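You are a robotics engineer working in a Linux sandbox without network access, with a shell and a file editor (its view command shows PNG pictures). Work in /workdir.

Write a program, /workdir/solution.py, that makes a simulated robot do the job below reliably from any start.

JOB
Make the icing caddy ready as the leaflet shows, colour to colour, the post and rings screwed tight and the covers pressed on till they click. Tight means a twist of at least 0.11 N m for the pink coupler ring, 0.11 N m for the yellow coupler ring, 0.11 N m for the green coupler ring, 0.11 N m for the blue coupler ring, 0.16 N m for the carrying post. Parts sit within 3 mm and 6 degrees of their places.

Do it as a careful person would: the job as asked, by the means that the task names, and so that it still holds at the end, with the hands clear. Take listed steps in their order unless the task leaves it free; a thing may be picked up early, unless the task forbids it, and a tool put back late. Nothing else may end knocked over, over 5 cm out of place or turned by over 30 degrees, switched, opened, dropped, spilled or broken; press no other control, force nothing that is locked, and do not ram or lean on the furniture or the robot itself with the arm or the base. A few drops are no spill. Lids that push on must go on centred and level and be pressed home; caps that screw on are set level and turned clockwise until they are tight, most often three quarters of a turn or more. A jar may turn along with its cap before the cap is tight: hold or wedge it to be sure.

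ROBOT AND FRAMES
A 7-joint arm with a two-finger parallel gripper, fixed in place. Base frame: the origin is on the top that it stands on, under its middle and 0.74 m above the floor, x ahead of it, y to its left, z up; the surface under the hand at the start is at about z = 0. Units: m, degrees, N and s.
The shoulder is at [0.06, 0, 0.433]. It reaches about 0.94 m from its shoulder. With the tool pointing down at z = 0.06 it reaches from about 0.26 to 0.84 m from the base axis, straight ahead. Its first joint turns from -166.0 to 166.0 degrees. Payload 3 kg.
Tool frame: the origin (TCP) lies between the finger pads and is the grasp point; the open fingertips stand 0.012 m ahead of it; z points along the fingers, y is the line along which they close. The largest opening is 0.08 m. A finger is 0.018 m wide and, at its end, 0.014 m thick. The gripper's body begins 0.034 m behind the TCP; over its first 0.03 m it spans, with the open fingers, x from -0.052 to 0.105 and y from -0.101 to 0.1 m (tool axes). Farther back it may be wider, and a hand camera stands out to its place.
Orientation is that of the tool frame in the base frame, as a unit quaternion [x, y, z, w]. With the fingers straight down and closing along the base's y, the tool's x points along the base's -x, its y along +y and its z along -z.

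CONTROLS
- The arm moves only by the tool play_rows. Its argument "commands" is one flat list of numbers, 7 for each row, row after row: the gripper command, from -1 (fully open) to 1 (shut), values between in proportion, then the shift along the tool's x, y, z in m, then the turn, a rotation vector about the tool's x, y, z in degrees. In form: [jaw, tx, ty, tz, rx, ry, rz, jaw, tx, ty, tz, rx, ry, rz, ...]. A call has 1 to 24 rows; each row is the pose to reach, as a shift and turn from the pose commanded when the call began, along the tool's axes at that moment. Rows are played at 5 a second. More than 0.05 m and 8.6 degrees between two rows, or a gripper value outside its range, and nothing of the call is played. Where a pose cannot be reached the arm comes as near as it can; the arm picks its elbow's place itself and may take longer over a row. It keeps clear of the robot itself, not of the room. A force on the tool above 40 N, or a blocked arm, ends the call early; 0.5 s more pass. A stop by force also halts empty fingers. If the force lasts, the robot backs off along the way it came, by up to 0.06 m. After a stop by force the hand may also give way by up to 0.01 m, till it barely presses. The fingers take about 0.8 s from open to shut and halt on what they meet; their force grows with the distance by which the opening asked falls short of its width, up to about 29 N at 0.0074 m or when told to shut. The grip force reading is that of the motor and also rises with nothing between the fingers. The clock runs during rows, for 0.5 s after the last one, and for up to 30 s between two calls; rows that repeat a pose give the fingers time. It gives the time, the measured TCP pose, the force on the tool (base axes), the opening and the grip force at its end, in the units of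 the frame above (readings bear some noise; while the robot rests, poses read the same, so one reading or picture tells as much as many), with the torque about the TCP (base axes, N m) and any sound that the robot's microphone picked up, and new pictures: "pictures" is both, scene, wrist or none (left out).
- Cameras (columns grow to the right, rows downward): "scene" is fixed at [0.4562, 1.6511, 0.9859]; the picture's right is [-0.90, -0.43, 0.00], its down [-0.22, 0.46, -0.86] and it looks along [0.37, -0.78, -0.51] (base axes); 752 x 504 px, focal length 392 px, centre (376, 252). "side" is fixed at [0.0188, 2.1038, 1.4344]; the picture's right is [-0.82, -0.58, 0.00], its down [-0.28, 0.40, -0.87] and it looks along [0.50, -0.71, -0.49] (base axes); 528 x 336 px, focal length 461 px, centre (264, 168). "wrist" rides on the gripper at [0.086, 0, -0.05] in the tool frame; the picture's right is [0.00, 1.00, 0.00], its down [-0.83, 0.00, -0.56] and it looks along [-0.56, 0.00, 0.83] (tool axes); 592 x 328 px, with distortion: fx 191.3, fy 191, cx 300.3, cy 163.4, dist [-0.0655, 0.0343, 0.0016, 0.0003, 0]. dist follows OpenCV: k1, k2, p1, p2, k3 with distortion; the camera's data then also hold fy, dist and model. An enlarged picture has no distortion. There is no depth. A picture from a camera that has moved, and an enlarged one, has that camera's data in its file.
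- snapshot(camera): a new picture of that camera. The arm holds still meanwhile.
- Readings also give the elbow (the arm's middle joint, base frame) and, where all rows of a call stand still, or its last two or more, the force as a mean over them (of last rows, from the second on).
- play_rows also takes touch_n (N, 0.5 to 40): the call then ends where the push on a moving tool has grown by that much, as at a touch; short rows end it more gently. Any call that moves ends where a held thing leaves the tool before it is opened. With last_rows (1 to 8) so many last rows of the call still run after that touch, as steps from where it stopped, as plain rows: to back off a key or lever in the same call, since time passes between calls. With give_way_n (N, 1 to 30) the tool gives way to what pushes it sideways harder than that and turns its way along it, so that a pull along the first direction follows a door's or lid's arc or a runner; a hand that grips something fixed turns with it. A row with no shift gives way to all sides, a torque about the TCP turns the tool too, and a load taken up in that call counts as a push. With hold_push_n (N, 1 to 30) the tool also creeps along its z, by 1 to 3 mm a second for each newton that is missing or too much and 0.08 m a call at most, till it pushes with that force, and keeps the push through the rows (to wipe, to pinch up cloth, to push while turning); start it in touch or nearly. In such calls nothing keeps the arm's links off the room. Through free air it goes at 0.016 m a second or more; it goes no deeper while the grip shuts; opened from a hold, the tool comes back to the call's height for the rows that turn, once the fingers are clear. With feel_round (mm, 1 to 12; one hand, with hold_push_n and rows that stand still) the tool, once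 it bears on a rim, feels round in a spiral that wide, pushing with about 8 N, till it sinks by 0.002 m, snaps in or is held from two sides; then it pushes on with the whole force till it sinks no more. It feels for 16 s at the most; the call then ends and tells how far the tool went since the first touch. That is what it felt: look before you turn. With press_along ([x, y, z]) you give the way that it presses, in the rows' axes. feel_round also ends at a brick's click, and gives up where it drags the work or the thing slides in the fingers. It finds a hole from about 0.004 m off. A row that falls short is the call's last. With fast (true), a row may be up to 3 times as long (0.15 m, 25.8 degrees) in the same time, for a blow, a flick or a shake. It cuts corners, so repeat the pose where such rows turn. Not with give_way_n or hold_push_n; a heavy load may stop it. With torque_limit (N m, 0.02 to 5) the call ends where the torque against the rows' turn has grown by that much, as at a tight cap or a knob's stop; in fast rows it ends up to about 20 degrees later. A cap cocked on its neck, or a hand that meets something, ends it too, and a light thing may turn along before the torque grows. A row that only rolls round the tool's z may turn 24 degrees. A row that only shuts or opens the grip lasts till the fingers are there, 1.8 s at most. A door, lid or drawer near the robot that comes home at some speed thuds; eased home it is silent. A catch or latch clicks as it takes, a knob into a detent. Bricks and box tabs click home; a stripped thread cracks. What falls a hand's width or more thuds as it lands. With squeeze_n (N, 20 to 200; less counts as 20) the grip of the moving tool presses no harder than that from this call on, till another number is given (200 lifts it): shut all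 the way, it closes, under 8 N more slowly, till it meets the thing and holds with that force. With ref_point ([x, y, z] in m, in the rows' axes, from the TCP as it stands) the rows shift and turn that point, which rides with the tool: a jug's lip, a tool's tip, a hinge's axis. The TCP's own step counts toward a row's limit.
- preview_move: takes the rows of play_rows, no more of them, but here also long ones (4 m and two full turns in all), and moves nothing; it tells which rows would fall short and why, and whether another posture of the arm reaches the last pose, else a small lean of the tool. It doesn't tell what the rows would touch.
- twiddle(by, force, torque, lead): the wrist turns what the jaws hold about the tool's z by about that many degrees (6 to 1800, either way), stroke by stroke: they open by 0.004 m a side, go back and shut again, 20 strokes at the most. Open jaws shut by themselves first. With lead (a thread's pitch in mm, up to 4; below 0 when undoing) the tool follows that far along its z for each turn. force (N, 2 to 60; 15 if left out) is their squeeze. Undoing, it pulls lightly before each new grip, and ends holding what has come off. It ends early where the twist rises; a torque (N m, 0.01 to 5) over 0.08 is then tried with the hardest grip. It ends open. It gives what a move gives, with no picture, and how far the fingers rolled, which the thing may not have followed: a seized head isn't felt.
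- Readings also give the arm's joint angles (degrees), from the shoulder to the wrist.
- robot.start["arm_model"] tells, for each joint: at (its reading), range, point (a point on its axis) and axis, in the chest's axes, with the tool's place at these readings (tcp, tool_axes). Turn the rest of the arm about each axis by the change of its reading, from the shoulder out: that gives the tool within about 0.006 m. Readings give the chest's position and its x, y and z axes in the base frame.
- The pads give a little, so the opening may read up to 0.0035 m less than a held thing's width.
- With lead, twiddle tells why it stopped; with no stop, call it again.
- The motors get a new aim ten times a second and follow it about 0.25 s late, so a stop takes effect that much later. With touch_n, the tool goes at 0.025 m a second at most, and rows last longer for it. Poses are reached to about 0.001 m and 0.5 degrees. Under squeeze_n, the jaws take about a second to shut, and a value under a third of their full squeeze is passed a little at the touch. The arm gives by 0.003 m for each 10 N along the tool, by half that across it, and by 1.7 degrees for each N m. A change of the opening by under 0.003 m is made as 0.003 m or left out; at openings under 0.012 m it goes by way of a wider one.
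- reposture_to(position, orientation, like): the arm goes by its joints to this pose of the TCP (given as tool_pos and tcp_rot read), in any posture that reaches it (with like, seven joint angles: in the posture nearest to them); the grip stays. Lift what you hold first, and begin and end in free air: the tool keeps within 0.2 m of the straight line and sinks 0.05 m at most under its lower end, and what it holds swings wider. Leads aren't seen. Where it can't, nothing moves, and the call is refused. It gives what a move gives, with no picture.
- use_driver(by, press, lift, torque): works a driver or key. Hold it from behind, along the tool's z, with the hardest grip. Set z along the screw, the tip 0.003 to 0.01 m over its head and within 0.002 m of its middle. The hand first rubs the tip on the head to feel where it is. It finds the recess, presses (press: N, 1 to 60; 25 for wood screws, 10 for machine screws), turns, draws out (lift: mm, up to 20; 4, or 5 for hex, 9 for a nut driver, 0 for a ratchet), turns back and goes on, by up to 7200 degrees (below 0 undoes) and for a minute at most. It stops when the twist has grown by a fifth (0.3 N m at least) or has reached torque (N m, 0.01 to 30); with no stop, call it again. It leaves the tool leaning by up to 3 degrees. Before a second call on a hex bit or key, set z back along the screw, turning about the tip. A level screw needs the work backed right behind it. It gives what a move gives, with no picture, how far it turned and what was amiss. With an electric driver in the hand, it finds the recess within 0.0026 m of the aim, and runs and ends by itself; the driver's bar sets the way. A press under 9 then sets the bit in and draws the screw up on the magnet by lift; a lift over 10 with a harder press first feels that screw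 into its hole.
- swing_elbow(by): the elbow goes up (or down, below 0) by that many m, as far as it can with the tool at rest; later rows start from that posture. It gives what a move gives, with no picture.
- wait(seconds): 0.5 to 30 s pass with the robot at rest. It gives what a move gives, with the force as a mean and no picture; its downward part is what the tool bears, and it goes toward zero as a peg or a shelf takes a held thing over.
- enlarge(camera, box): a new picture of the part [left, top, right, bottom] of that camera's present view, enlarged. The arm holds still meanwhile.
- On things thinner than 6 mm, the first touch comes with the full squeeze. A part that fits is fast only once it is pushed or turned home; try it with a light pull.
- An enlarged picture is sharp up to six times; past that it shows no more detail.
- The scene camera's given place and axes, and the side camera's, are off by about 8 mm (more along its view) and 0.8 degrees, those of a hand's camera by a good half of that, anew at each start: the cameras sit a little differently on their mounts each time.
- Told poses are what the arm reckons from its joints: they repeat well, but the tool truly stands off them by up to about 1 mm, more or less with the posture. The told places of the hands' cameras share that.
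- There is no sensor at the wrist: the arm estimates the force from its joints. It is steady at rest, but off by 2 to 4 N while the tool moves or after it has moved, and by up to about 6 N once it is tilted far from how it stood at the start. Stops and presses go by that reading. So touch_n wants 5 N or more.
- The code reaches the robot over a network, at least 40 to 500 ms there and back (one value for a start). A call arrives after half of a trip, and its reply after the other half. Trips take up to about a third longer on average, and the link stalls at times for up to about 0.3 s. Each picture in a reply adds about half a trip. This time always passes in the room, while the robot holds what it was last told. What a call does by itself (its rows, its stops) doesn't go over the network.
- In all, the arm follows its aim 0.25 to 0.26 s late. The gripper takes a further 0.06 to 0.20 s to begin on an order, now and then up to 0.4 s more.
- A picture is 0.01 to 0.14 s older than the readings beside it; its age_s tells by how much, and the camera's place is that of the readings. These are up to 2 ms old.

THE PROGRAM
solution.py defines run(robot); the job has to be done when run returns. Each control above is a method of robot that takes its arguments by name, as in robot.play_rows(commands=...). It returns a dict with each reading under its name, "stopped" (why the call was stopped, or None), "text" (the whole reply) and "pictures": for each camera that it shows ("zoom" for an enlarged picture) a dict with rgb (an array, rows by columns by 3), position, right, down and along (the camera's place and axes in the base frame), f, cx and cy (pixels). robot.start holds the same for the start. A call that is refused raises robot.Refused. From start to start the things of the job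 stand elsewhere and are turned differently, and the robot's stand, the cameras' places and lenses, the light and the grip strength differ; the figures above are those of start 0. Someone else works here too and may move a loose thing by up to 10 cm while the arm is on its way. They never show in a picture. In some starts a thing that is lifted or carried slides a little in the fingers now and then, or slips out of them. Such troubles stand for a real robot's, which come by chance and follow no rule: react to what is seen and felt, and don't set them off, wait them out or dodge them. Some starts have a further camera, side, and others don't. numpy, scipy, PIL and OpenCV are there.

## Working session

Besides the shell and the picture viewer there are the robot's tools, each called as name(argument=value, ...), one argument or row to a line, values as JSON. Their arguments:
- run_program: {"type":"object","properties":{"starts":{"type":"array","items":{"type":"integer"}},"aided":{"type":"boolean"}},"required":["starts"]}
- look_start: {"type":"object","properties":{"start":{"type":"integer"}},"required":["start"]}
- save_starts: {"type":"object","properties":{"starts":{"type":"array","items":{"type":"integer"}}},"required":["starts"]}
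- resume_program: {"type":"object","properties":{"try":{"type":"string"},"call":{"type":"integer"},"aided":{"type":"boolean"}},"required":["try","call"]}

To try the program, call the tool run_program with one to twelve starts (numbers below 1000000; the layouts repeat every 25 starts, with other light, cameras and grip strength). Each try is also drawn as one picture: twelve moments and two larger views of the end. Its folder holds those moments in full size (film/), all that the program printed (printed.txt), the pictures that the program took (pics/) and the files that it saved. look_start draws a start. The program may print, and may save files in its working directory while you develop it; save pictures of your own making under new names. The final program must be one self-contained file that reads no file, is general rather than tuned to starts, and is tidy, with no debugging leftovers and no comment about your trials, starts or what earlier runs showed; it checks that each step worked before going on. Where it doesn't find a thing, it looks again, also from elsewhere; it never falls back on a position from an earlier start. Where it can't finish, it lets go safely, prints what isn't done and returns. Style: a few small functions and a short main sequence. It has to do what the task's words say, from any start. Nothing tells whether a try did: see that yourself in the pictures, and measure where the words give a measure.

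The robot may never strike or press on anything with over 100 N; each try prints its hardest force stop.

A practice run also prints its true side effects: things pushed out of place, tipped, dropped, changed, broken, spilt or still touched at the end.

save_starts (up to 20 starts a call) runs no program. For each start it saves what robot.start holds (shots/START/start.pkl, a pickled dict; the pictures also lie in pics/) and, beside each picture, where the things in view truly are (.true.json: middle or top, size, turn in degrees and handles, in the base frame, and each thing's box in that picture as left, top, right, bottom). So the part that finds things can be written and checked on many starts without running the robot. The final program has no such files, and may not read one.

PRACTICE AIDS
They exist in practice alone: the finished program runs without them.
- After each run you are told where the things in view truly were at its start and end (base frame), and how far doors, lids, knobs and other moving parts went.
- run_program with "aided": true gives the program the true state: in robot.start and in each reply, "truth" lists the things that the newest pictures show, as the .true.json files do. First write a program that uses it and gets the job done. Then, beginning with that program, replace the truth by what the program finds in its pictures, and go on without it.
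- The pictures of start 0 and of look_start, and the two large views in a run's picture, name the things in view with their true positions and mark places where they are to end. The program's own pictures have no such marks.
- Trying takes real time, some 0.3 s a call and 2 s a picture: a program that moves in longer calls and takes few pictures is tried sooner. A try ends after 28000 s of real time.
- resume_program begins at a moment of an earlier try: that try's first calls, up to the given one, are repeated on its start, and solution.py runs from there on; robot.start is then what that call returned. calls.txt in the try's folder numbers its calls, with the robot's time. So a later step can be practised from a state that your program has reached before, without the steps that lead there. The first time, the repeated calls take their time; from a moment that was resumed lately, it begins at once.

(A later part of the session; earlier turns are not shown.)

```bash
cd /workdir; cat src/i_move.py src/f_plan.py src/e_world.py
```

```text
# ---------------------------------------------------------------- planning the next move

Hold = collections.namedtuple("Hold", "cost hand joints opening")
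Plan = collections.namedtuple("Plan", "cost part grip pick put place")

# Ways to take a part: its grips, the gap beside each finger and how far askew the hand comes down.
Style = collections.namedtuple("Style", "grips gap skews")
PLAIN = [Style(grips_of, GAP, [0]), Style(grips_of, 3.5 * MM, [0])]
AWKWARD = [Style(end_grips_of, 4 * MM, [0]), Style(grips_of, 10 * MM, [-24, -12, 12, 24]),
           Style(grips_of, 18 * MM, [-48, -36, 36, 48])]

# The lean of a part that lies, and how far out of plumb it may be let go and still right itself.
LYING = {"post": 88.3, "bottle": 90, "tip": 107, "ring": 90, "cover": 90}
RIGHTS_ITSELF = {"post": (0,), "bottle": (0, 7.5), "tip": (0, 12, 24), "ring": (0, 15, 30, 42), "cover": (0, 7.5, 15)}


def spins(kind):
    """The turns about its axis that leave a part looking the same."""
    return turn(Z, np.arange(0, 360, 90 if kind == "bottle" else 15))


def ways_to_pick(cell, part, style, relief):
    """For each grip that can take a part where it is, the best way to do so."""
    skewed = pose(part.middle) @ turn(Z, style.skews) @ pose(-part.middle) @ part.frame
    frames = skewed[:, None] @ spins(part.kind)
    extra = np.repeat(np.abs(style.skews) / 8, frames.shape[1])
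    best = best_hands(cell.arm.kinematics, relief, frames.reshape(-1, 4, 4), style.grips(part.kind), extra, style.gap)
    overhangs = part.kind == "bottle" and lean(part.frame) > 45
    return {grip: Hold(cost + grip.cost + 3 * (overhangs and grip.width < 0.03), hand, joints, grip.width + 2 * style.gap)
            for grip, (cost, hand, joints) in best.items()}


def plan_carry(cell, part, picks, relief, goals, extra=0, most=60):
    """The best way to take a part to one of some poses with a single grip, or None."""
    grips = [grip for grip in picks if (lean(goals @ grip.frame) > 115).any()]
    grips = sorted(grips, key=lambda grip: picks[grip].cost + (180 - lean(goals @ grip.frame).max()) / 30)[:most]
    puts = best_hands(cell.arm.kinematics, relief, goals, grips, extra)
    plans = [Plan(picks[grip].cost + put[0], part, grip, picks[grip], Hold(*put, grip.width + 2 * GAP), None)
             for grip, put in puts.items()]
    return min(plans, key=lambda plan: plan.cost, default=None)


def free_spots(relief, near, count=4):
    """Level places with room round them, within easy reach and near a point."""
    spots = carry(relief.board, grid(spaced(-0.51, 0.51, 0.015), spaced(-0.17, 0.12, 0.015), [0]))
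    spots[:, 2] = relief.top(spots)
    rings = spots[:, None] + around(np.arange(0, 360, 20), np.arange(0.01, 0.121, 0.01)[:, None]).reshape(-1, 3)
    steps = (relief.top(rings, 5) - rings[..., 2]).reshape(len(spots), 12, -1)
    level = np.cumprod((np.abs(steps) < MM).all(2), 1).sum(1) * 0.01
    room = np.cumprod((steps < 5 * MM).all(2), 1).sum(1) * 0.01
    far = np.maximum(0, np.abs(norm(spots) - 0.58) - 0.1)
    merits = room + 0.5 * np.minimum(level, 0.07) - 0.05 * norm(spots - near) - 0.3 * far
    merits[(level < 0.025) | (spots[:, 2] > BOARD_TOP + MM)] = -np.inf
    for _ in range(count):
        best = merits.argmax()
        if np.isfinite(merits[best]):
            yield spots[best]
        merits[norm(spots - spots[best]) < 0.08] = -np.inf


def stances(part, tilt, misses):
    """Poses in which to let a part go so that it comes to rest at a tilt, and how far each is off."""
    misses = np.unique(np.outer((-1, 1), misses))
    frames = [grounded(part.shape, turn(Y, tilt + miss) @ pose(-part.shape.middle * bool(tilt)), 0) for miss in misses]
    return np.array(frames), np.abs(misses)


def plan_standing(cell, part, picks, relief, spots):
    """The best way to stand a part upright on one of some free spots."""
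    frames, misses = stances(part, 0, RIGHTS_ITSELF[part.kind])
    goals = pose(spots)[:, None, None] @ turn(Z, ALL_ROUND[::2, None]) @ frames
    extra = misses / 10 + 0.2 * np.arange(len(spots))[:, None, None] + np.zeros(goals.shape[:3])
    return plan_carry(cell, part, picks, relief, goals.reshape(-1, 4, 4), extra.ravel(), most=30)


def plan_laying(cell, part, picks, relief, spots):
    """The best way to lay a part down on a free spot so that it can be turned upright from there."""
    tilt = LYING[part.kind]
    frames, misses = stances(part, tilt, (0, 12) if lean(part.frame) > 130 else (0,))
    goals = pose(spots)[:, None, None, None] @ turn(Z, ALL_ROUND[::2, None, None]) @ frames[:, None] @ turn(Z, (0, 180))
    righting = sorted((grip for grip in grips_of(part.kind) if 37 < tilt - grip.tilt < 53), key=lambda grip: grip.cost)
    rests = goals[:, :, misses.argmin()].reshape(-1, 4, 4)
    onward = [hand_costs(cell.arm.kinematics, relief, rests @ grip.frame, grip.width + 2 * GAP)[0] for grip in righting[:8]]
    onward = np.reshape(onward, (-1, *goals.shape[:2], 1, 2)).min((0, 4))[..., None]
    extra = onward + misses[:, None] / 10 + np.zeros(goals.shape[:4])
    return plan_carry(cell, part, picks, relief, goals.reshape(-1, 4, 4), extra.ravel(), most=20)


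def plan_move(cell, part, style, place=None):
    """How to bring a part to a place or else to a spot where it is easier to take; None if there is no way."""
    world, options = cell.world, []
    picks = ways_to_pick(cell, part, style, world.relief())
    if not picks:
        return None
    if place:
        goal = shifted(world.home(part.kind, place), Z * SEATS[part.kind].rest)
        if direct := plan_carry(cell, part, picks, world.relief([part]), goal @ spins(part.kind)):
            options.append((direct.cost, direct._replace(place=place)))
    if not options or direct.cost > 7:
        relief = world.relief([part], filled=True)
        spots = np.array(list(free_spots(relief, part.middle)))
        for planner, toll in ((plan_standing, 4), (plan_laying, 5 if part.kind == "cover" else 9)):
            if plan := planner(cell, part, picks, relief, spots):
                options.append((plan.cost + toll, plan))
    dbg("options", part, place, style.gap, [round(cost, 1) for cost, _ in options])  #D
    return min(options, key=lambda option: option[0], default=(0, None))[1]


def blockers(cell, part):
    """The loose parts that are in the way of the best grip on a part."""
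    world = cell.world
    others = [other for other in world.loose() if other is not part and norm(other.middle - part.middle) < 0.3]
    holds = sorted(ways_to_pick(cell, part, PLAIN[0], world.relief(others)).values(), key=lambda hold: hold.cost)
    return [other for hold in holds[:1] for other in others
            if np.isinf(hand_costs(cell.arm.kinematics, world.floor.with_parts([other]), hold.hand[None], hold.opening)[0])]


def choose_move(cell, wishes):
    """The plainest move that furthers one of some wishes, each of them a part and a place for it."""
    plain = ((part, style, place) for style in PLAIN for part, place in wishes)
    clearing = ((other, style) for part, _ in wishes for other in blockers(cell, part) for style in PLAIN)
    awkward = ((part, style) for style in AWKWARD for part, _ in wishes)
    plans = (plan_move(cell, *attempt) for attempt in itertools.chain(plain, clearing, awkward))
    return next(filter(None, plans), None)


def hemmed_in_later(cell):
    """The loose parts that the hand could no longer take once the caddy is filled."""
    world = cell.world
    return [part for part in world.loose() if part.kind not in ("post", "bottle")
            and not ways_to_pick(cell, part, PLAIN[0], world.relief(set(world.loose()) - {part}, filled=True))]


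# ---------------------------------------------------------------- choosing grips and ways

GAP = 6 * MM
HAND_CLOUD = np.vstack(box_points(HAND, 10 * MM))
HAND_CORNERS = np.vstack(box_points(HAND, 1))
SIGHT_LINE = np.linspace((0.08, 0, -0.055), (0.04, 0, -0.03), 8)

# Where each kind of part may be held: from and to along its axis, its width there (mm) and a cost.
BANDS = {
    "post": [(101, 121, 32, 0), (40, 75, 12, 3)],
    "bottle": [(78, 91, 25, 0), (35, 64, 44, 0.5), (6, 24, 44, 2.5)],
    "tip": [(1.2, 14, 20.2, 0)],
    "ring": [(0, 17.4, 35, 0)],
    "cover": [(0, 33, 28, 0)],
}


def distance_to(boxes, points):
    """How near the nearest of some points comes to boxes, for each row of points."""
    gaps = [norm(np.maximum(np.abs(carry(inverse(pose(np.multiply(middle, MM)) @ turn(Y, angle)), points))
                            - np.multiply(half, MM), 0)) for middle, half, angle in boxes]
    return np.min(gaps, axis=(0, 2), initial=1)


class Grip:
    """A way to hold a part: the tool's pose in the part's frame, with the pads across its axis."""

    def __init__(self, frame, width, tilt, cost):
        self.frame, self.inverse, self.width, self.tilt, self.cost = frame, inverse(frame), width, tilt, cost


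def band_grips(shape, low, high, width, cost):
    """For each tilt and depth of the fingers, the grip that bears best on a band, and some higher up."""
    line, skin = Z * spaced(low, high, MM)[:, None], shape.skin[::max(1, len(shape.skin) // 500)]
    wider = shape.skin[shape.skin[:, 1] > width / 2 + 0.6 * MM] - Y * width / 2
    wider, heights = wider[::1 + len(wider) // 500], np.arange(low - 9 * MM, high + 15 * MM, 1.5 * MM)
    for tilt, back in grid(np.arange(-172.5, 181, 7.5), (0, 3 * MM, 6 * MM, 9 * MM)):
        frames = pose(Z * heights[:, None]) @ hand_down(0, tilt) @ pose(-Z * (3 * MM + back))
        on_pad = (np.abs(carry(inverse(frames), line) - Z * 3 * MM) < 8.5 * MM).all(2)
        bearing = on_pad.sum(1) * MM - 0.05 * np.abs(heights - (low + high) / 2)
        bearing *= distance_to(HAND, carry(inverse(frames), skin)) > 6 * MM
        bearing *= distance_to(FINGER, carry(inverse(frames), wider)) > 1.4 * MM
        higher = (2, 4, 6) if not back and low < 0.01 and abs(tilt) < 55 else ()
        for index in bearing.argmax() + np.array([0, *higher]):
            if index < len(heights) and bearing[index] > 5 * MM and (tilt or not back):
                yield Grip(frames[index], width, tilt, cost + 0.015 / bearing[index] + back / 0.01 + 0.7 * (tilt != 0))


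@functools.cache
def grips_of(kind):
    grips = [grip for *sizes, cost in BANDS[kind] for grip in band_grips(SHAPES[kind], *np.multiply(sizes, MM), cost)]
    if kind == "post":
        grips = [grip for grip in grips if grip.width > 0.02 or 67 < abs(grip.tilt) < 113]
    if kind == "bottle":
        grips += [Grip(turn(Z, spin) @ grip.frame, grip.width, grip.tilt, grip.cost)
                  for grip in grips if grip.width < 2 * Bottle.HALF for spin in range(15, 90, 15)]
    return grips


@functools.cache
def end_grips_of(kind):
    """Grips on the two ends of a short part that lies."""
    shape = SHAPES[kind]
    return [Grip(pose(shape.middle) @ turn(Z, spin) @ turn(Y, 90) @ turn(Z, 90) @ turn(Y, tilt) @ pose(-Z * 3 * MM),
                 shape.length, 90, 2) for spin in (0, 180) for tilt in (-20, 0, 20) if kind in ("ring", "cover")]


def hand_costs(kinematics, relief, hands, opening, most_slant=65):
    """How awkward each pose of the open hand is (infinite where it cannot be), and its joint angles."""
    costs, joints = np.full(len(hands), np.inf), np.zeros((len(hands), 7))
    left = np.flatnonzero((180 - lean(hands) < most_slant) & (relief.room(hands, HAND_CORNERS, (5,), 4 * MM) > 0))
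    fingers = relief.room(hands[left], np.vstack(finger_clouds(opening, 3 * MM)), (2, 3, 4), 0.6 * MM)
    left, fingers = left[fingers > 0], fingers[fingers > 0]
    body = relief.room(hands[left], HAND_CLOUD, (5, 9, 15), 4 * MM)
    left, tightness = left[body > 0], (8 / fingers - 2)[body > 0] + 15 / body[body > 0] - 1
    if len(left):
        joints[left], reached = kinematics.solve(hands[left])
        lack = np.maximum(0, -kinematics.headroom(joints[left], relief)) / 0.02
        reached &= lack < 1
        strain = 8 * lack + (np.maximum(0, 25 - kinematics.slack(joints[left])) / 12) ** 2
        blind = relief.room(hands[left], SIGHT_LINE, (9,), 0) == 0
        slant = ((180 - lean(hands[left])) / 45) ** 2
        strain += (np.maximum(0, 0.33 - norm(hands[left, :2, 3] - MAST)) / 0.05) ** 2
        failed = sum(apart(hands[left], other) < 0.08 for other in kinematics.shunned)
        costs[left] = np.where(reached, tightness + strain + slant + 1.5 * blind + 2 * failed, np.inf)
    return costs, joints


def best_hands(kinematics, relief, frames, grips, extra=0, gap=GAP):
    """For each grip, the best of a part's frames to hold it in: cost, tool pose and joint angles."""
    best = {}
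    for width in {grip.width for grip in grips}:
        alike = [grip for grip in grips if grip.width == width]
        hands = frames @ np.array([grip.frame for grip in alike])[:, None]
        costs, joints = hand_costs(kinematics, relief, hands.reshape(-1, 4, 4), width + 2 * gap)
        costs, joints = costs.reshape(len(alike), -1) + extra, joints.reshape(len(alike), -1, 7)
        for row, (grip, column) in enumerate(zip(alike, costs.argmin(1))):
            if np.isfinite(costs[row, column]):
                best[grip] = costs[row, column], hands[row, column], joints[row, column]
    return best


# ---------------------------------------------------------------- the table and what is on it

# The board's frame lies under the caddy's, on the table. Pegs are given as x, y, radius and top.
BOARD_X, BOARD_Y, BOARD_TOP = (-0.42, 0.42), (-0.187, 0.111), 0.014
PEGS = [(x, -0.124, 0.007, 0.018) for x in (-0.14, -0.085, -0.03, 0.025)] + [(-0.28, -0.135, 0.004, 0.03)]
STUD = (0, 0, 0.004, CADDY_TOP + 0.014)
LEAFLET_HALF, LEAFLET_DEPTH, LEAFLET_TOP = 0.21, 0.149, 0.257
LEAFLET_CORNERS = np.array([(-LEAFLET_HALF, 0, 0), (LEAFLET_HALF, 0, 0), (LEAFLET_HALF, LEAFLET_DEPTH, LEAFLET_TOP),
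                            (-LEAFLET_HALF, LEAFLET_DEPTH, LEAFLET_TOP)])
# The robot's own stand, in the base frame: the half sizes and the top of its plate, and its mast.
PLATE, MAST = np.array([0.185, 0.21, 0.1]), np.array([-0.13, 0.15])
SEARCH_X, SEARCH_Y, TILE = (-0.68, 0.66), (-0.22, 0.34), 0.04
MAP_CORNER, MAP_SIZE = np.array([-0.9, -0.4]), np.array([1700, 1000])


# For each kind of part: how high its foot ends above the caddy's top, how far above that it first
# meets what it goes on, and how far above that it rests before it is screwed or pressed home.
Seat = collections.namedtuple("Seat", "height entry rest")
SEATS = {"post": Seat(0, 16 * MM, 5 * MM), "bottle": Seat(-22 * MM, 22 * MM, 0), "tip": Seat(69.5 * MM, 9.5 * MM, 0),
         "ring": Seat(57.3 * MM, 47 * MM, 5 * MM), "cover": Seat(74.6 * MM, 30 * MM, 0.9 * MM)}
PLACES = {kind: ("middle",) if kind == "post" else COLOURS for kind in SEATS}


class Part:
    """A part of the kit. It has a place once it is on the caddy, and is done once it is fast there."""

    def __init__(self, kind, colour, frame):
        self.kind, self.colour, self.frame, self.shape = kind, colour, frame, SHAPES[kind]
        self.place, self.done, self.doubtful = None, False, kind in ("ring", "cover")

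    def __str__(self):
        return f"{self.colour} {self.kind}" if self.colour else self.kind

    @property
    def middle(self):
        return carry(self.frame, self.shape.middle)


class Relief:
    """The height of whatever stands on each square millimetre of the table."""

    def __init__(self, board, heights):
        self.board, self.heights, self.widened = board, heights, {0: heights}

    @staticmethod
    def bare(board, leaflet):
        """The relief of the board, the caddy, the leaflet and the robot's plate."""
        x, y = np.meshgrid(*[corner + np.arange(size) * MM for corner, size in zip(MAP_CORNER, MAP_SIZE)])
        points = carry(board, np.stack([x, y, 0 * x], -1))
        local = carry(inverse(leaflet), points)
        heights = (np.abs(local[..., 0]) < LEAFLET_HALF) * LEAFLET_TOP * np.maximum(
            0, 1 - np.abs(local[..., 1] / LEAFLET_DEPTH - 1))
        for (left, right), (front, back), top in ((BOARD_X, BOARD_Y, BOARD_TOP), (CADDY_X, CADDY_Y, CADDY_TOP)):
            heights[(x > left) & (x < right) & (y > front) & (y < back)] = top
        for peg_x, peg_y, radius, top in PEGS + [STUD]:
            heights[np.hypot(x - peg_x, y - peg_y) < radius] = top
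        return Relief(board, np.maximum(heights, PLATE[2] * (np.abs(points) < PLATE).all(-1)).astype(np.float32))

    def cells(self, points):
        local = (points[..., :2] - self.board[:2, 3]) @ self.board[:2, :2]
        cells = np.clip((local - MAP_CORNER) / MM + 0.5, 0, MAP_SIZE - 1).astype(np.int32)
        return cells[..., 1], cells[..., 0]

    def with_parts(self, parts):
        heights = self.heights.copy()
        for part in parts:
            points = carry(part.frame, part.shape.skin)
            np.maximum.at(heights, self.cells(points), points[:, 2].astype(np.float32))
        return Relief(self.board, heights)

    def top(self, points, margin=0):
        """The greatest height within so many mm of each point."""
        if margin not in self.widened:
            reached = max(done for done in self.widened if done < margin)
            heights = self.widened[reached]
            for step in np.diff([*range(reached, margin, 4), margin]):
                heights = cv2.dilate(heights, disc(step))
            self.widened[margin] = heights
        return self.widened[margin][self.cells(points)]

    def room(self, frames, cloud, margins, beneath):
        """The widest of some sideways margins, in mm, that a cloud of points keeps in each frame."""
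        room, left = np.zeros(len(frames)), np.arange(len(frames))
        points = carry(frames.astype(np.float32), cloud.astype(np.float32))
        for margin in margins:
            clear = (points[..., 2] - self.top(points, margin) > beneath).all(1)
            left, points = left[clear], points[clear]
            room[left] = margin
        return room


class World:
    """What is known of the table: the board, the caddy, the leaflet and the parts."""

    def __init__(self, caddy, leaflet, hue, pockets):
        self.caddy, self.leaflet, self.hue, self.pockets = caddy, leaflet, hue, pockets
        self.board = pose(caddy[:3, 3] * [1, 1, 0]) @ turn(Z, heading(caddy[:3, 0]))
        self.floor = Relief.bare(self.board, leaflet)
        self.parts, self.blanks = [], []

    def home(self, kind, place):
        """Where a kind of part ends at a place: on the stud, in a pocket or on the bottle there."""
        home = self.caddy @ pose([self.pockets.get(place, 0), 0, SEATS[kind].height])
        if kind != "bottle" and (bottle := self.placed("bottle", place)):
            home[:2, 3] = bottle.frame[:2, 3]
        return home

    def placed(self, kind, place):
        return next((part for part in self.parts if (part.kind, part.place) == (kind, place)), None)

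    def align(self, place, frame):
        """Moves all the parts at a place sideways to where one of them was seen."""
        for part in self.parts:
            if part.place == place:
                part.frame = shifted(part.frame, (frame - part.frame)[:3, 3] * [1, 1, 0])

    def loose(self):
        return [part for part in self.parts if not part.place]

    def forget(self, part):
        """Strikes off a part that is not where it was thought to be."""
        self.parts.remove(part)
        self.blanks.append(part)

    def relief(self, without=(), filled=False):
        """The relief without some parts, and maybe with the caddy as it will be when it is filled."""
        coming = [Part(kind, None, self.home(kind, place)) for kind in ("post", "bottle", "cover")
                  for place in PLACES[kind] if filled]
        return self.floor.with_parts([part for part in self.parts if part not in without] + coming)

    def fixtures(self, whole_caddy):
        """Clouds whose hulls cover the things that could be mistaken for parts."""
        caddy = np.vstack([rectangle(CADDY_X, CADDY_Y, z) for z in (BOARD_TOP, CADDY_TOP)])
        stand = carry(self.leaflet, np.vstack([LEAFLET_CORNERS, LEAFLET_CORNERS[:2] + 2 * LEAFLET_DEPTH * Y]))
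        pegs = [np.vstack([around(np.arange(0, 360, 30), radius, z) for z in (BOARD_TOP, top)]) + [x, y, 0]
                for x, y, radius, top in PEGS]
        return [stand] + [carry(self.board, cloud) for cloud in pegs + [caddy] * whole_caddy]

    def tiles(self):
        """The middles of the tiles in which to search, on the floor."""
        centres = carry(self.board, grid(np.arange(*SEARCH_X, TILE), np.arange(*SEARCH_Y, TILE), [0]))
        return centres + Z * self.floor.top(centres).clip(0, CADDY_TOP)[:, None]
```

```bash
cd /workdir; cat src/j_hand.py src/l_main.py
```

```text
# ---------------------------------------------------------------- picking up and putting down

def in_front_of(world, view, part):
    """The mask of the other parts that stand between the camera and a part."""
    others = [other for other in world.parts if other is not part and not (other.place and other.place == part.place)]
    return view.covered_by(others, part.middle)


def refit(cell, part, view):
    """Fits a loose part anew in a close picture, either way round if that is in doubt."""
    finder = Finder([view], cell.world, [in_front_of(cell.world, view, part)])
    other_way = part.frame @ pose(part.shape.middle) @ turn(Y, 180) @ pose(-part.shape.middle)
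    found = finder.near(part, [part.frame] + [other_way] * part.doubtful)
    dbg("refit", part, found.quality, found.evidence, (carry(found.frame, part.shape.middle) - part.middle) * 1e3, turn_between(part.frame, found.frame))  #D
    if found.quality > 0.4:
        round_from_above = part.kind != "bottle" and abs(found.frame[2, 2]) > 0.95
        part.frame, part.doubtful = spun_like(found.frame, part.frame) if round_from_above else found.frame, False
    elif found.evidence < -3:
        cell.world.forget(part)
        raise Trouble(f"the {part} is no longer where it was")


def look_into(cell, part):
    """Looks along a lying part's axis to see at which end its mouth is."""
    axis = unit(part.frame[:3, 2] * [1, 1, 0])
    directions = [Z + slant * sign * axis for slant in (0.9, 0.6) for sign in (-1, 1)]
    if view := cell.look(part.middle, directions, 0.22, 0.1, across=np.cross(axis, Z)):
        refit(cell, part, view)
    part.doubtful = False


def check_room(cell, hand, planned):
    """Makes sure that there is room for a hand pose that a picture has corrected."""
    change = apart(hand, planned.hand)
    costs, _ = hand_costs(cell.arm.kinematics, cell.world.relief([cell.held]), hand[None], planned.opening, most_slant=80)
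    if change > 0.06 or change > 6 * MM and np.isinf(costs[0]):
        raise Trouble("things lie otherwise than was planned for")


def pick(cell, plan):
    """Takes a last look at a part from just above it, and grips it."""
    arm, part, expected = cell.arm, plan.part, plan.part.frame
    arm.set_width(plan.pick.opening)
    cell.travel(shifted(plan.pick.hand, Z * 0.055), plan.pick.joints)
    refit(cell, part, cell.picture(part.middle, part.shape.length + 0.05))
    hand = part.frame @ inverse(expected) @ plan.pick.hand
    check_room(cell, hand, plan.pick)
    arm.reach(shifted(hand, Z * 0.03))
    arm.move(hand, touch_n=9)
    if arm.off(hand) > 4 * MM:
        raise Trouble(f"the hand met something on its way down to the {part}")
    cell.grip = shifted(plan.grip.inverse, (inverse(arm.tool) @ hand)[:3, 3] * [1, 0, 1])
    arm.shut()
    if not arm.holds(plan.grip.width):
        cell.world.forget(part)
        raise Trouble(f"the fingers did not get the {part}")
    cell.held, cell.plan = part, plan


def see_grip(cell, view):
    """Finds how the held part sits in the fingers: it may have slid or swung down."""
    part, expected, across = cell.held, view.tool @ cell.grip, view.tool[:3, 1]
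    down = unit(np.cross(across, np.cross(across, Z)))
    axes, leeway = np.column_stack([np.cross(across, down), across, down]), (1.5 * MM, MM, 4 * MM, 0.5, 8, 0.5)
    hidden = view.covered_by([other for other in cell.world.parts if other is not part], view.tool[:3, 3])
    fits = []
    for slides, swings in (((0, 4), (0,)), ((0, 4, 8, 12), (-24, -12, 0, 12, 24))):
        guesses = [nudged(expected, np.append(slide * MM * down, swing * across), view.tool[:3, 3])
                   for slide, swing in grid(slides, swings)]
        fits += [fit([view], part.shape, guess, leeway, FINE, [hidden], axes) for guess in guesses]
        found = max(fits, key=lambda one: one.evidence)
        if found.quality > 0.6:
            break
    dbg("grip", part, found.quality, found.evidence, (carry(found.frame, part.shape.middle) - carry(expected, part.shape.middle)) * 1e3, turn_between(expected, found.frame))  #D
    if found.quality < 0.35 or not cell.arm.holds(cell.plan.grip.width):
        raise Trouble(f"the {part} has shifted in the fingers")
    cell.grip, part.frame = inverse(view.tool) @ found.frame, found.frame


def let_go(cell):
    cell.held.frame, cell.held = cell.arm.tool @ cell.grip, None
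    cell.arm.withdraw(cell.plan.put.opening)


def set_down(cell, plan):
    """Puts the held part down on the free spot that a plan ends at."""
    arm, part, goal = cell.arm, cell.held, plan.put.hand @ plan.grip.inverse
    cell.travel(shifted(plan.put.hand, Z * 0.03), plan.put.joints)
    see_grip(cell, cell.picture(carry(arm.tool @ cell.grip, part.shape.middle), part.shape.length + 0.04))
    hand = goal @ inverse(cell.grip)
    check_room(cell, hand, plan.put)
    arm.reach(shifted(hand, Z * 8 * MM))
    arm.lower(hand, MM)
    let_go(cell)
    tilt = LYING[part.kind] if lean(goal) > 60 else 0
    across, anchor = np.cross(Z, goal[:3, 2]) if tilt else goal[:3, 1], part.shape.middle * bool(tilt)
    resting = pose(carry(goal, anchor)) @ turn(Z, heading(across) - 90) @ turn(Y, tilt) @ pose(-anchor)
    part.frame = grounded(part.shape, resting, cell.world.floor.top(carry(goal, anchor)))


def empty_hand(cell):
    """Puts a part that is still held back where it came from, and leaves the hand open and clear."""
    arm, part = cell.arm, cell.held
    if part and arm.holds(cell.plan.grip.width):
        hand, before = cell.plan.pick.hand, cell.plan.pick.hand @ cell.plan.grip.inverse
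        arm.move(shifted(arm.tool, Z * 0.02))
        cell.travel(shifted(hand, Z * 0.03), cell.plan.pick.joints)
        arm.lower(hand, 0)
        let_go(cell)
        part.frame = before
    else:
        if part:
            part.frame, cell.held = arm.tool @ cell.grip, None
            cell.world.forget(part)
        arm.withdraw(arm.width + 2 * GAP * (arm.jaw == 1))


# ---------------------------------------------------------------- the job

MOST_STEPS, MOST_TROUBLES = 150, 30


def find_missing(cell):
    """Looks over the whole table, from one side and then from the other, while parts are missing."""
    for side in (1, -1):
        if cell.missing():
            cell.survey(side)


def carry_out(cell, plan):
    dbg("PLAN", plan.part, plan.place, plan.cost, plan.grip.tilt, plan.grip.width, plan.pick.opening, plan.part.middle, lean(plan.part.frame))  #D
    if plan.part.doubtful and 60 < lean(plan.part.frame) < 120:
        return look_into(cell, plan.part)
    pick(cell, plan)
    (lower_onto if plan.place else set_down)(cell, plan)


def next_plan(cell, kind, places):
    """A move toward filling one of some places with a kind of part, or None."""
    world = cell.world
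    if kind == "post" and (plan := choose_move(cell, [(part, None) for part in hemmed_in_later(cell)])):
        return plan
    if all(part.kind != kind for part in world.loose()):
        find_missing(cell)
    parts = sorted((part for part in world.loose() if part.kind == kind),
                   key=lambda part: (lean(part.frame) < 45, norm(part.middle - world.caddy[:3, 3])))
    return choose_move(cell, [(part, part.colour or places[0]) for part in parts])


def take_step(cell):
    """Does the next thing that is due in the leaflet's order. Tells whether there is more to do."""
    world = cell.world
    for kind, places in PLACES.items():
        parts = {place: world.placed(kind, place) for place in places}
        if unfinished := [part for part in parts.values() if part and not part.done]:
            make_fast(cell, unfinished[0])
            return True
        if empty := [place for place in places if not parts[place]]:
            if plan := next_plan(cell, kind, empty):
                carry_out(cell, plan)
            return plan is not None
    look_over(cell)
    return False


def look_over(cell):
    """Takes the hand well clear of the caddy and checks that all still stands."""
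    world = cell.world
    cell.look(world.caddy[:3, 3] + Z * 0.08, [world.caddy[:3, :3] @ (0, y, 1) for y in (0.4, 0.2, 0)], 0.36, 0.3,
              rolls=(90, 270), across=world.caddy[:3, 0])
    for part in [part for part in world.parts if part.kind in ("post", "cover")]:
        inspect(cell, part)


def recover(cell):
    """Gets the hand empty after a trouble and looks at how things now lie there."""
    cell.arm.kinematics.shunned.append(cell.arm.aim)
    empty_hand(cell)
    cell.look_round(cell.arm.tool[:3, 3])
    find_missing(cell)


def assemble(cell):
    """Takes step after step, recovering from troubles, till all is done or nothing more can be."""
    troubles, upset = 0, False
    for _ in range(MOST_STEPS):
        try:
            save_state(cell, "step", upset=upset)  #D
            if upset:
                recover(cell)
            elif cell.world is None:
                cell.find_bearings()
                find_missing(cell)
            elif not take_step(cell):
                return
            upset = False
        except (Trouble, cell.robot.Refused) as trouble:
            dbg("TROUBLE", trouble)  #D
            print("Trouble:", trouble)
            troubles, upset = troubles + 1, cell.world is not None
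            if troubles > MOST_TROUBLES:
                return


def left_undone(world):
    return [f"{kind} ({place})" for kind, places in PLACES.items() for place in places
            if not (world and (part := world.placed(kind, place)) and part.done)]


def run(robot):
    robot = Logged(robot)  #D
    cell = resumed(robot)  #F cell = Cell(robot)
    assemble(cell)
    if undone := left_undone(cell.world):
        with contextlib.suppress(Trouble, robot.Refused):
            empty_hand(cell)
        print("Not done:", ", ".join(undone))
    else:
        print("The caddy is ready.")
```

```bash
cd /workdir; cat src/k_seat.py src/b_arm.py
```

```text
# ---------------------------------------------------------------- putting parts in their places

SUPPORTS = {"tip": "bottle", "ring": "tip", "cover": "tip"}

# For what is screwed: how high above its foot and how wide it is gripped, its thread's pitch in mm,
# and the twist in N m that counts as tight.
Thread = collections.namedtuple("Thread", "height width pitch twist")
THREADS = {"post": Thread(116 * MM, 32 * MM, 1.25, 0.16), "ring": Thread(20.5 * MM, 35 * MM, 2.5, 0.11)}


def see_placed(world, view, part, guess, leeway):
    """Fits as much of a part on the caddy as shows above its pocket or its ring."""
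    ring = part.kind == "tip" and world.placed("ring", part.place)
    level = ring.frame[2, 3] + ring.shape.length if ring else CADDY_TOP
    shape = part.shape.above(level + 2 * MM - guess[2, 3])
    return fit([view], shape, guess, leeway, FINE, [in_front_of(world, view, part)])


def see_home(world, view, kind, place):
    """A part's home as a picture shows it, by the edges of what the part goes on."""
    if kind not in SUPPORTS:
        found = fit([view], CADDY, world.caddy, (2 * MM, 2 * MM, MM, 0.05, 0.05, 0.2), FINE, [view.covered_by(world.parts)])
        dbg("caddy", found.quality, found.evidence, (found.frame - world.caddy)[:3, 3] * 1e3)  #D
        if found.evidence < -8:
            raise Trouble("the caddy is not where it was")
        return found.frame @ inverse(world.caddy) @ world.home(kind, place)
    support = world.placed(SUPPORTS[kind], place)
    found = see_placed(world, view, support, support.frame, (1.5 * MM, 1.5 * MM, 0.2 * MM, 0.2, 0.2, 2))
    dbg("support", support, found.quality, found.evidence, (found.frame - support.frame)[:3, 3] * 1e3)  #D
    if found.evidence < -8:
        support.done = False
        raise Trouble(f"the {support} is not in its place")
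    if found.evidence > 3:
        world.align(place, found.frame)
    return world.home(kind, place)


def hand_for(cell, goal):
    """The tool's pose that brings the held part to a pose, turning it as little as may be."""
    now, square = cell.arm.tool @ cell.grip, goal @ spins("bottle")
    goal = square[norm(turn_between(now, square)).argmin()] if cell.held.kind == "bottle" else spun_like(goal, now)
    return goal @ inverse(cell.grip)


def lower_onto(cell, plan):
    """Lines the held part up over its place, lowers it till it rests there and lets go."""
    arm, part, seat = cell.arm, cell.held, SEATS[plan.part.kind]
    entry = Z * (seat.entry - seat.rest)
    cell.travel(shifted(plan.put.hand, entry + Z * 16 * MM), plan.put.joints)
    view = cell.picture((arm.tool @ cell.grip)[:3, 3], part.shape.length + 0.08)
    see_grip(cell, view)
    hand = hand_for(cell, shifted(see_home(cell.world, view, part.kind, plan.place), Z * seat.rest))
    check_room(cell, hand, plan.put)
    arm.reach(shifted(hand, entry + Z * 5 * MM))
    arm.sounds = ""
    arm.lower(hand, 5 * MM)
    dbg("touch", (arm.tool - hand)[:3, 3] * 1e3, arm.reply["ft_force"])  #D
    if (arm.tool - hand)[2, 3] > 4 * MM:
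        arm.play([arm.tool] * 3, hold_push_n=8, feel_round=4, press_along=(-arm.tool[2, :3]).tolist())
        dbg("felt", (arm.tool - hand)[:3, 3] * 1e3)  #D
    if (arm.tool - hand)[2, 3] > 4 * MM:
        arm.move(shifted(arm.tool, entry))
        raise Trouble(f"the {part} did not go into its place")
    part.place = plan.place
    let_go(cell)


def views_of(cell, point, size):
    """Pictures of a point on the caddy: from where the hand is, and then from other sides."""
    yield cell.picture(point, size)
    axes = cell.world.caddy[:3, :3]
    for side in (1, -1):
        directions = [axes @ (x, side * y, 1) for y in (0.6, 0.3) for x in (0, -0.3, 0.3)]
        if view := cell.look(point, directions, 0.25, size, across=axes[:, 0]):
            yield view


def inspect(cell, part):
    """Makes sure that a part stands upright at its place, and tells how far above its home."""
    world, rest = cell.world, SEATS[part.kind].rest
    home = spun_like(world.home(part.kind, part.place), part.frame)
    for view in views_of(cell, carry(home, part.shape.middle), part.shape.length + 0.05):
        fits = [see_placed(world, view, part, shifted(home, Z * height), (3 * MM, 3 * MM, 3 * MM, 3, 3, 3))
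                for height in {0, rest}]
        found = max(fits, key=lambda one: one.evidence)
        *aside, height = (found.frame - home)[:3, 3]
        dbg("seated", part, found.quality, found.evidence, (found.frame - home)[:3, 3] * 1e3, lean(found.frame))  #D
        if found.quality > 0.45 and norm(aside) < 3.5 * MM and -3 * MM < height < rest + 3 * MM and lean(found.frame) < 5:
            part.frame = spun_like(shifted(home, Z * np.clip(height, 0, rest)), found.frame)
            world.align(part.place, found.frame)
            return height
    part.place, part.done, part.frame = None, False, found.frame
    if found.quality < 0.45:
        world.forget(part)
    raise Trouble(f"the {part} is not in its place")


def free_turn(cell, hand, opening):
    """The pose and joints from which the open hand can turn farthest clockwise, and by how much."""
    hands = hand @ turn(Z, np.arange(0, 360, 7.5))
    costs, joints = hand_costs(cell.arm.kinematics, cell.world.relief(), hands, opening)
    goes_on = np.isfinite(costs + np.roll(costs, -1)) & (np.abs(joints - np.roll(joints, -1, 0))[:, 6] < 20)
    steps = np.cumprod([np.roll(goes_on, -count) for count in range(36)], 0).sum(0)
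    if steps.max() < 4:
        raise Trouble("there is no room to turn")
    first = np.argmax(steps - np.abs(joints - cell.arm.joints).sum(1) / 1000 - np.minimum(costs, 9) / 20)
    return hands[first], joints[first], 7.5 * steps[first]


def turn_back(arm, start, opening):
    """Opens, turns back to the start of a stroke and grips again. Tells how long the stroke was."""
    angle = wrap(-turn_between(start, arm.tool)[2] - 135) + 135
    arm.set_width(opening)
    poses = [arm.tool, *start @ turn(Z, spaced(angle, 0, 22)), start, start, start]
    arm.play(poses, [arm.jaw] * (len(poses) - 2) + [1, 1])
    arm.jaw = 1.0
    arm.check_free()
    return angle


def twist_felt(arm, opening):
    """Turns on slowly and opens: tells how much twist the part bore."""
    borne = arm.play(arm.tool @ turn(Z, [5, 10, 15, 20, 25, 25]))["ft_torque"][2]
    arm.open(opening)
    dbg("twist", borne - arm.reply["ft_torque"][2])  #D
    return borne - arm.reply["ft_torque"][2]


def screw(cell, part):
    """Turns a part clockwise, stroke by stroke, till it bears the twist that is asked for."""
    arm, thread, home = cell.arm, THREADS[part.kind], cell.world.home(part.kind, part.place)
    opening, to_go = thread.width + 9 * MM, 360 * SEATS[part.kind].rest / (thread.pitch * MM)
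    start, joints, stroke = free_turn(cell, pose([*part.frame[:2, 3], home[2, 3] + thread.height]) @ hand_down(0), opening)
    arm.set_width(opening)
    cell.travel(start, joints)
    arm.shut()
    while to_go > -720 and arm.holds(thread.width):
        stopped = arm.play(arm.tool @ turn(Z, spaced(0, stroke, 15)[1:]), hold_push_n=4, torque_limit=0.25)["stopped"]
        to_go -= max(turn_back(arm, start, opening), 10)
        dbg("screw", part, stroke, to_go)  #D
        for proofs in range(1, 5 * bool(stopped or to_go < -45)):
            tight = twist_felt(arm, opening) > thread.twist + 0.04
            if tight and proofs >= (2 if to_go < 20 else 4):
                return arm.withdraw(opening)
            to_go -= turn_back(arm, start, opening)
            if not tight:
                break
    raise Trouble(f"the {part} did not get tight")


def press(cell, part):
    """Presses a cover down with the shut fingertips till it clicks."""
    arm = cell.arm
    hands = pose(carry(part.frame, Z * part.shape.length) + Z * 18 * MM) @ hand_down(ALL_ROUND)
    costs, joints = hand_costs(arm.kinematics, cell.world.relief(), hands, 0)
    best = np.argmin(costs + np.abs(joints - arm.joints).sum(1) / 150)
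    arm.set_width(0)
    cell.travel(hands[best], joints[best])
    for depth in np.arange(10, 26, 2.5) * MM:
        if home := "snap" in arm.sounds or arm.reply["ft_force"][2] > 32:
            break
        arm.move(shifted(hands[best], -Z * depth), 2 * MM)
    dbg("pressed", part, depth, arm.sounds, arm.reply["ft_force"])  #D
    arm.reach(shifted(hands[best], Z * 0.02))
    arm.open(0.05)
    if not home:
        raise Trouble(f"the {part} did not click")


def make_fast(cell, part):
    """Checks that a part sits in its place, and screws or presses it home if it is of that kind."""
    inspect(cell, part)
    if SEATS[part.kind].rest:
        (press if part.kind == "cover" else screw)(cell, part)
        if inspect(cell, part) > 2.5 * MM:
            raise Trouble(f"the {part} stands too high")
    part.done = True


# ---------------------------------------------------------------- the arm

class Kinematics:
    """The arm's joints, for judging beforehand which poses it reaches and how it then stands."""

    def __init__(self, start):
        model, chest = start["arm_model"], np.array(start["chest position"])
        self.zero = np.array(model["at"])
        self.points, self.axes = np.array(model["point"]) + chest, unit(np.array(model["axis"]))
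        self.tool = pose(model["tcp"] + chest, np.array(model["tool_axes"]).T)
        self.low, self.high = np.array(model["range"]).T + np.array([[2], [-2]])
        self.low[3] += 20
        self.shunned = []

    def chain(self, joints):
        """The tool's poses and the joints' points and axes for rows of joint angles."""
        frame, points, axes = pose(np.zeros((len(joints), 3))), [], []
        for point, axis, angle in zip(self.points, self.axes, (joints - self.zero).T):
            points.append(carry(frame, point[None])[:, 0])
            axes.append(frame[:, :3, :3] @ axis)
            frame = frame @ pose(point) @ turn(axis, angle) @ pose(-point)
        return frame @ self.tool, np.stack(points, 1), np.stack(axes, 1)

    def first_guess(self, goals):
        bearing = heading(goals[:, :3, 3] - 0.2 * goals[:, :3, 2])
        roll = wrap(bearing - heading(goals[:, :3, 1]) + 90 + 45) - 45
        joints = np.tile([0.0, 30, 0, 100, 0, 45, 0], (len(goals), 1))
        joints[:, 0], joints[:, 6] = bearing, roll
        return joints

    def solve(self, goals, joints=None, rounds=40):
        """Joint angles for tool poses, with the elbow kept up, and which poses they reach."""
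        joints = self.first_guess(goals) if joints is None else joints + np.zeros((len(goals), 7))
        for done in range(rounds):
            tool, points, axes = self.chain(joints)
            error = np.hstack([goals[:, :3, 3] - tool[:, :3, 3], 0.3 * np.radians(turn_between(tool, goals))])
            rates = np.concatenate([np.cross(axes, tool[:, None, :3, 3] - points), 0.3 * axes], 2)
            wish = np.radians(joints) * [0, 0, -0.3, 0, 0, 0, 0] * (done < rounds - 6)
            rest = error - np.einsum("njk,nj->nk", rates, wish)
            square = np.swapaxes(rates, 1, 2) @ rates + 3e-4 * np.eye(6)
            step = np.degrees(wish + (rates @ np.linalg.solve(square, rest[..., None]))[..., 0])
            step /= np.maximum(1, np.abs(step).max(1, keepdims=True) / 20)
            joints = np.clip(joints + step, self.low, self.high)
        return joints, norm(error) < 1 * MM

    def slack(self, joints):
        """How many degrees the joint nearest to its limit has left."""
        return np.minimum(joints - self.low, self.high - joints).min(-1)

    def link_points(self, joints):
        """Points along the elbow, the bowed forearm and the wrist; the links lie within 55 mm of them."""
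        _, points, axes = self.chain(joints)
        elbow, wrist, flange = points[:, 3], points[:, 5], points[:, 6]
        bow = ((0, 0), (0, 0.045), (0, 0.09), (0.1, 0.085), (0.2, 0.08), (0.3, 0.065), (0.4, 0.05), (0.55, 0),
               (0.65, 0), (0.75, 0), (0.87, 0))
        return np.stack([wrist + share * (elbow - wrist) + aside * axes[:, 5] for share, aside in bow]
                        + [elbow + aside * axes[:, 3] for aside in (-0.06, 0, 0.06)]
                        + [flange - back * axes[:, 6] for back in (0.1, 0.135)], 1)

    def headroom(self, joints, relief):
        """How far the links could sink before they came too near the things on the table."""
        points = self.link_points(joints)
        return np.min([points[..., 2] - relief.top(points, margin) - np.sqrt(70 ** 2 - (margin - 10) ** 2) * MM
                       for margin in (20, 40, 50, 60, 70)], (0, 2))


class Arm:
    """Moves the tool to poses in the base frame and keeps the newest readings."""

    def __init__(self, robot):
        self.robot, self.kinematics = robot, Kinematics(robot.start)
        self.jaw, self.sounds = -1.0, ""
        self.read(robot.start)
        self.aim = self.tool

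    def read(self, reply):
        self.reply = reply
        self.sounds += reply["text"].partition("heard:")[2]
        self.tool = pose(reply["tool_pos"], Rotation.from_quat(reply["tcp_rot"]).as_matrix())
        self.joints, self.width = np.array(reply["joint angles"]), reply["width"]
        return reply

    def play(self, poses, jaws=None, **options):
        """Plays tool poses as rows, over several calls if need be, until one is stopped."""
        jaws, self.aim = jaws or [self.jaw] * len(poses), poses[-1]
        for first in range(0, len(poses), 24):
            changes = inverse(self.tool) @ np.array(poses[first:first + 24])
            rows = np.column_stack([jaws[first:first + 24], changes[:, :3, 3], turn_between(np.eye(4), changes)])
            if self.read(self.robot.play_rows(commands=rows.ravel().tolist(), **options))["stopped"]:
                break
        return self.reply

    def move(self, goal, step=0.04, **options):
        return self.play([*line_of_poses(self.tool, goal, step), goal, goal], **options)

    def lower(self, goal, beyond):
        """Comes down to a pose and a little beyond it, slowly at the end, till the hand feels a touch."""
        near, last = shifted(goal, Z * 4 * MM), shifted(goal, -Z * beyond)
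        self.play([*line_of_poses(self.tool, near, 3 * MM), *line_of_poses(near, last, 1.2 * MM), last], touch_n=7)

    def reach(self, goal, step=0.04):
        """Goes straight to a pose through free air."""
        for _ in range(3):
            self.move(goal, step)
            self.check_free()
            if self.off(goal) < 3 * MM:
                return
        raise OutOfReach(f"the arm fell short of a pose ({self.reply['stopped']})")

    def check_free(self):
        if self.reply["stopped"] and "reach" not in self.reply["stopped"]:
            raise Trouble(f"the arm was stopped on its way ({self.reply['stopped']})")
        if norm(self.reply["ft_force"]) > 14:
            raise Trouble("the hand presses on something")

    def off(self, goal):
        return apart(self.tool, goal)

    def holds(self, width):
        return -4.5 * MM < self.width - width < 2 * MM

    def swing(self, goal, joints):
        """Goes by the joints to a high pose, in the given posture."""
        orientation = Rotation.from_matrix(goal[:3, :3]).as_quat().tolist()
        try:
            self.read(self.robot.reposture_to(position=goal[:3, 3].tolist(), orientation=orientation, like=joints.tolist()))
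        except self.robot.Refused as refusal:
            raise OutOfReach(f"the arm found no way to a pose ({refusal})") from None

    def raise_elbow(self):
        self.read(self.robot.swing_elbow(by=0.3))

    def set_width(self, width):
        """Sets the opening that the fingers take during the next rows."""
        self.jaw = float(np.clip(1 - width / 0.04, -1, 1))

    def open(self, width):
        self.set_width(width)
        self.play([self.tool] * 2)

    def shut(self):
        self.jaw = 1.0
        self.play([self.tool] * 2)

    def withdraw(self, width, rise=0.05):
        """Opens the fingers and rises."""
        self.set_width(width)
        goal = shifted(self.tool, Z * rise)
        self.play([self.tool, self.tool, *line_of_poses(self.tool, goal, 0.02), goal, goal])
        self.check_free()
```

```bash
cd /workdir; cat src/a_geom.py | head -120; cat sub.py; cat dev.py
```

```text
"""Assembles the icing caddy: post, bottles, tips, rings and covers, in the leaflet's order.

Lengths are in metres and angles in degrees. A pose is a 4 x 4 matrix in the base frame. A part's
own frame has its origin in the middle of its foot or mouth and its z along its axis.
"""
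import collections
import contextlib
import copy
import functools
import itertools

import cv2
import numpy as np
from scipy import ndimage
from scipy.spatial.transform import Rotation

MM = 0.001
X, Y, Z = np.eye(3)
COLOURS = ("pink", "yellow", "green", "blue")


class Trouble(Exception):
    """A step went otherwise than planned."""


class OutOfReach(Trouble):
    """The arm could not get to a pose, though nothing stopped it."""


# ---------------------------------------------------------------- geometry

def norm(v):
    return np.linalg.norm(v, axis=-1)


def unit(v):
    return v / np.maximum(norm(v), 1e-12)[..., None]


def pose(position=(0, 0, 0), axes=np.eye(3)):
    position, axes = np.asarray(position, float), np.asarray(axes, float)
    result = np.zeros(np.broadcast_shapes(position.shape[:-1], axes.shape[:-2]) + (4, 4))
    result[..., :3, :3], result[..., :3, 3], result[..., 3, 3] = axes, position, 1
    return result


def turn(axis, degrees):
    """The pose, or poses, turned about an axis through the origin."""
    vectors = np.asarray(degrees, float)[..., None] * axis
    matrices = Rotation.from_rotvec(vectors.reshape(-1, 3), degrees=True).as_matrix()
    return pose(axes=matrices.reshape(vectors.shape + (3,)))


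def turn_between(first, second):
    """The rotation vector, in base axes and degrees, that takes one pose's axes to another's."""
    change = second[..., :3, :3] @ np.swapaxes(first[..., :3, :3], -1, -2)
    return Rotation.from_matrix(change).as_rotvec(degrees=True)


def apart(first, second):
    """How far apart two poses are; a degree counts as 2 mm."""
    return norm((second - first)[..., :3, 3]) + 2 * MM * norm(turn_between(first, second))


def inverse(frame):
    return np.linalg.inv(frame)


def carry(frame, points):
    """Points given in a frame, as they lie outside it."""
    return np.asarray(points) @ np.swapaxes(frame[..., :3, :3], -1, -2) + (
        frame[..., None, :3, 3] if frame.ndim > 2 else frame[:3, 3])


def shifted(frame, offset):
    return pose(offset) @ frame


def heading(vector):
    return np.degrees(np.arctan2(vector[..., 1], vector[..., 0]))


def lean(frame):
    """The angle between a frame's z and the vertical."""
    return np.degrees(np.arccos(np.clip(frame[..., 2, 2], -1, 1)))


def wrap(angle, period=360):
    return (angle + period / 2) % period - period / 2


def hand_down(yaw, tilt=0):
    """A hand that points down, its camera looking toward yaw and its fingers tilted that way."""
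    return turn(Z, yaw) @ turn(Y, 180 - np.asarray(tilt))


def spun_like(frame, like):
    """A frame turned about its own z to lie as nearly as it can like another."""
    axes = frame[:3, :3].T @ like[:3, :3]
    return frame @ turn(Z, np.degrees(np.arctan2(axes[1, 0] - axes[0, 1], axes[0, 0] + axes[1, 1])))


def line_of_poses(first, last, step, step_degrees=7.5):
    shift, vector = last[:3, 3] - first[:3, 3], turn_between(first, last)
    count = int(max(norm(shift) / step, norm(vector) / step_degrees)) + 1
    shares = np.arange(1, count + 1) / count
    axes = turn(unit(vector), shares * norm(vector))[:, :3, :3] @ first[:3, :3]
    return pose(first[:3, 3] + shares[:, None] * shift, axes)


def grid(*ranges):
    return np.array(list(itertools.product(*ranges)), float)


def spaced(low, high, step):
    return np.linspace(low, high, int(np.ceil(abs(high - low) / step - 1e-6)) + 1)
def sub(path, old, new, count=1):
    path = 'src/' + path + '.py'
    s = open(path).read()
    assert old in s, (path, old)
    open(path, 'w').write(s.replace(old, new, count))


# ---- development helpers
import pickle, time, base64, zlib
np.set_printoptions(precision=2, suppress=True, linewidth=200)
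_T0 = time.time()
def dbg(*a):
    with open('log.txt', 'a') as f:
        print('%6.0f' % (time.time() - _T0), *['%.3g' % x if isinstance(x, (float, np.floating)) else x for x in a], file=f)
class Logged:
    def __init__(self, robot):
        self._r, self.start, self.Refused, self.n = robot, robot.start, robot.Refused, 0
    def __getattr__(self, name):
        def call(**k):
            self.n += 1
            short = {a: b for a, b in k.items() if a not in ('commands', 'position', 'orientation', 'like', 'box', 'camera')}
            if 'commands' in k:
                c = np.array(k['commands']).reshape(-1, 7); short = f"{len(c)}r j{c[-1,0]:.2f} {(c[-1,1:4]*1e3).round(1)} {c[-1,4:].round(1)} {short or ''}"
            try: r = getattr(self._r, name)(**k)
            except self.Refused as e:
                dbg(f'#{self.n}', name, short, 'REFUSED', e); raise
            if name == 'enlarge': dbg(f'#{self.n} pic'); return r
            extra = [l for l in r['text'].split('\n') if not l.split(':')[0].strip() in ('clock','tool_pos','tcp_rot','ft_force','ft_torque','width','finger_force','joint angles','elbow','chest position','chest axes',"joints allow a turn about the tool's z of")]
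            dbg(f'#{self.n}', name[:4], short, '-> t%.1f' % r['clock'], (np.array(r['tool_pos'])*1e3).round(1), 'F', r['ft_force'], 'T', r['ft_torque'], 'w%.1f' % (r['width']*1e3), 'q', np.round(r['joint angles']).astype(int), ' | '.join(extra))
            return r
        return call
def _plain(p): return {k: v for k, v in p.__dict__.items() if k != 'shape'}
def save_state(cell, name, **more):
    w = cell.world
    if w is None or cell.robot is None: return
    a, p = cell.arm, cell.plan
    st = dict(kin=a.kinematics.__dict__, mount=cell.mount.__dict__, jaw=a.jaw, sounds=a.sounds, aim=a.aim, tool=a.tool, joints=a.joints, width=a.width, caddy=w.caddy, leaflet=w.leaflet, hue=w.hue, pockets=w.pockets, n=cell.robot.n,
              parts=[_plain(q) for q in w.parts], blanks=[_plain(q) for q in w.blanks], held=w.parts.index(cell.held) if cell.held else None, grip=cell.grip, more=more,
              plan=p and (p.cost, (p.grip.frame, p.grip.width, p.grip.tilt, p.grip.cost), tuple(p.pick), tuple(p.put), p.place))
    pickle.dump(st, open(f'state_{cell.robot.n:04d}.pkl', 'wb')); dbg('STATE', cell.robot.n)
def load_state(cls, robot, st):
    cell = cls.__new__(cls); cell.robot = robot
    arm = cell.arm = Arm.__new__(Arm); arm.robot = robot; arm.kinematics = Kinematics.__new__(Kinematics); arm.kinematics.__dict__ = {'shunned': [], **st['kin']}
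    arm.jaw, arm.sounds, arm.aim, arm.tool, arm.joints, arm.width = [st.get(k) for k in ('jaw', 'sounds', 'aim', 'tool', 'joints', 'width')]
    if robot is not None:
        robot.n = st['n']; arm.sounds = arm.sounds or ''
        arm.read(robot.start if 'tool_pos' in robot.start else robot.wait(seconds=0.5))
    cell.mount = Mount.__new__(Mount); cell.mount.__dict__ = st['mount']
    w = cell.world = World(st['caddy'], st['leaflet'], st['hue'], st.get('pockets', dict(zip(COLOURS, POCKETS))))
    for name in ('parts', 'blanks'):
        for d in st.get(name, []):
            p = Part(d['kind'], d['colour'], d['frame']); p.__dict__.update(d); getattr(w, name).append(p)
    cell.held = None if st['held'] is None else w.parts[st['held']]; cell.grip = st['grip']; p = st.get('plan')
    cell.plan = p and Plan(p[0], cell.held, Grip(*p[1]), Hold(*p[2]), Hold(*p[3]), p[4])
    return cell
STATE = None
def resumed(robot):
    if STATE is None: return Cell(robot)
    cell = load_state(Cell, robot, STATE)
    if STATE['more'].get('upset'): recover(cell)
    return cell
```

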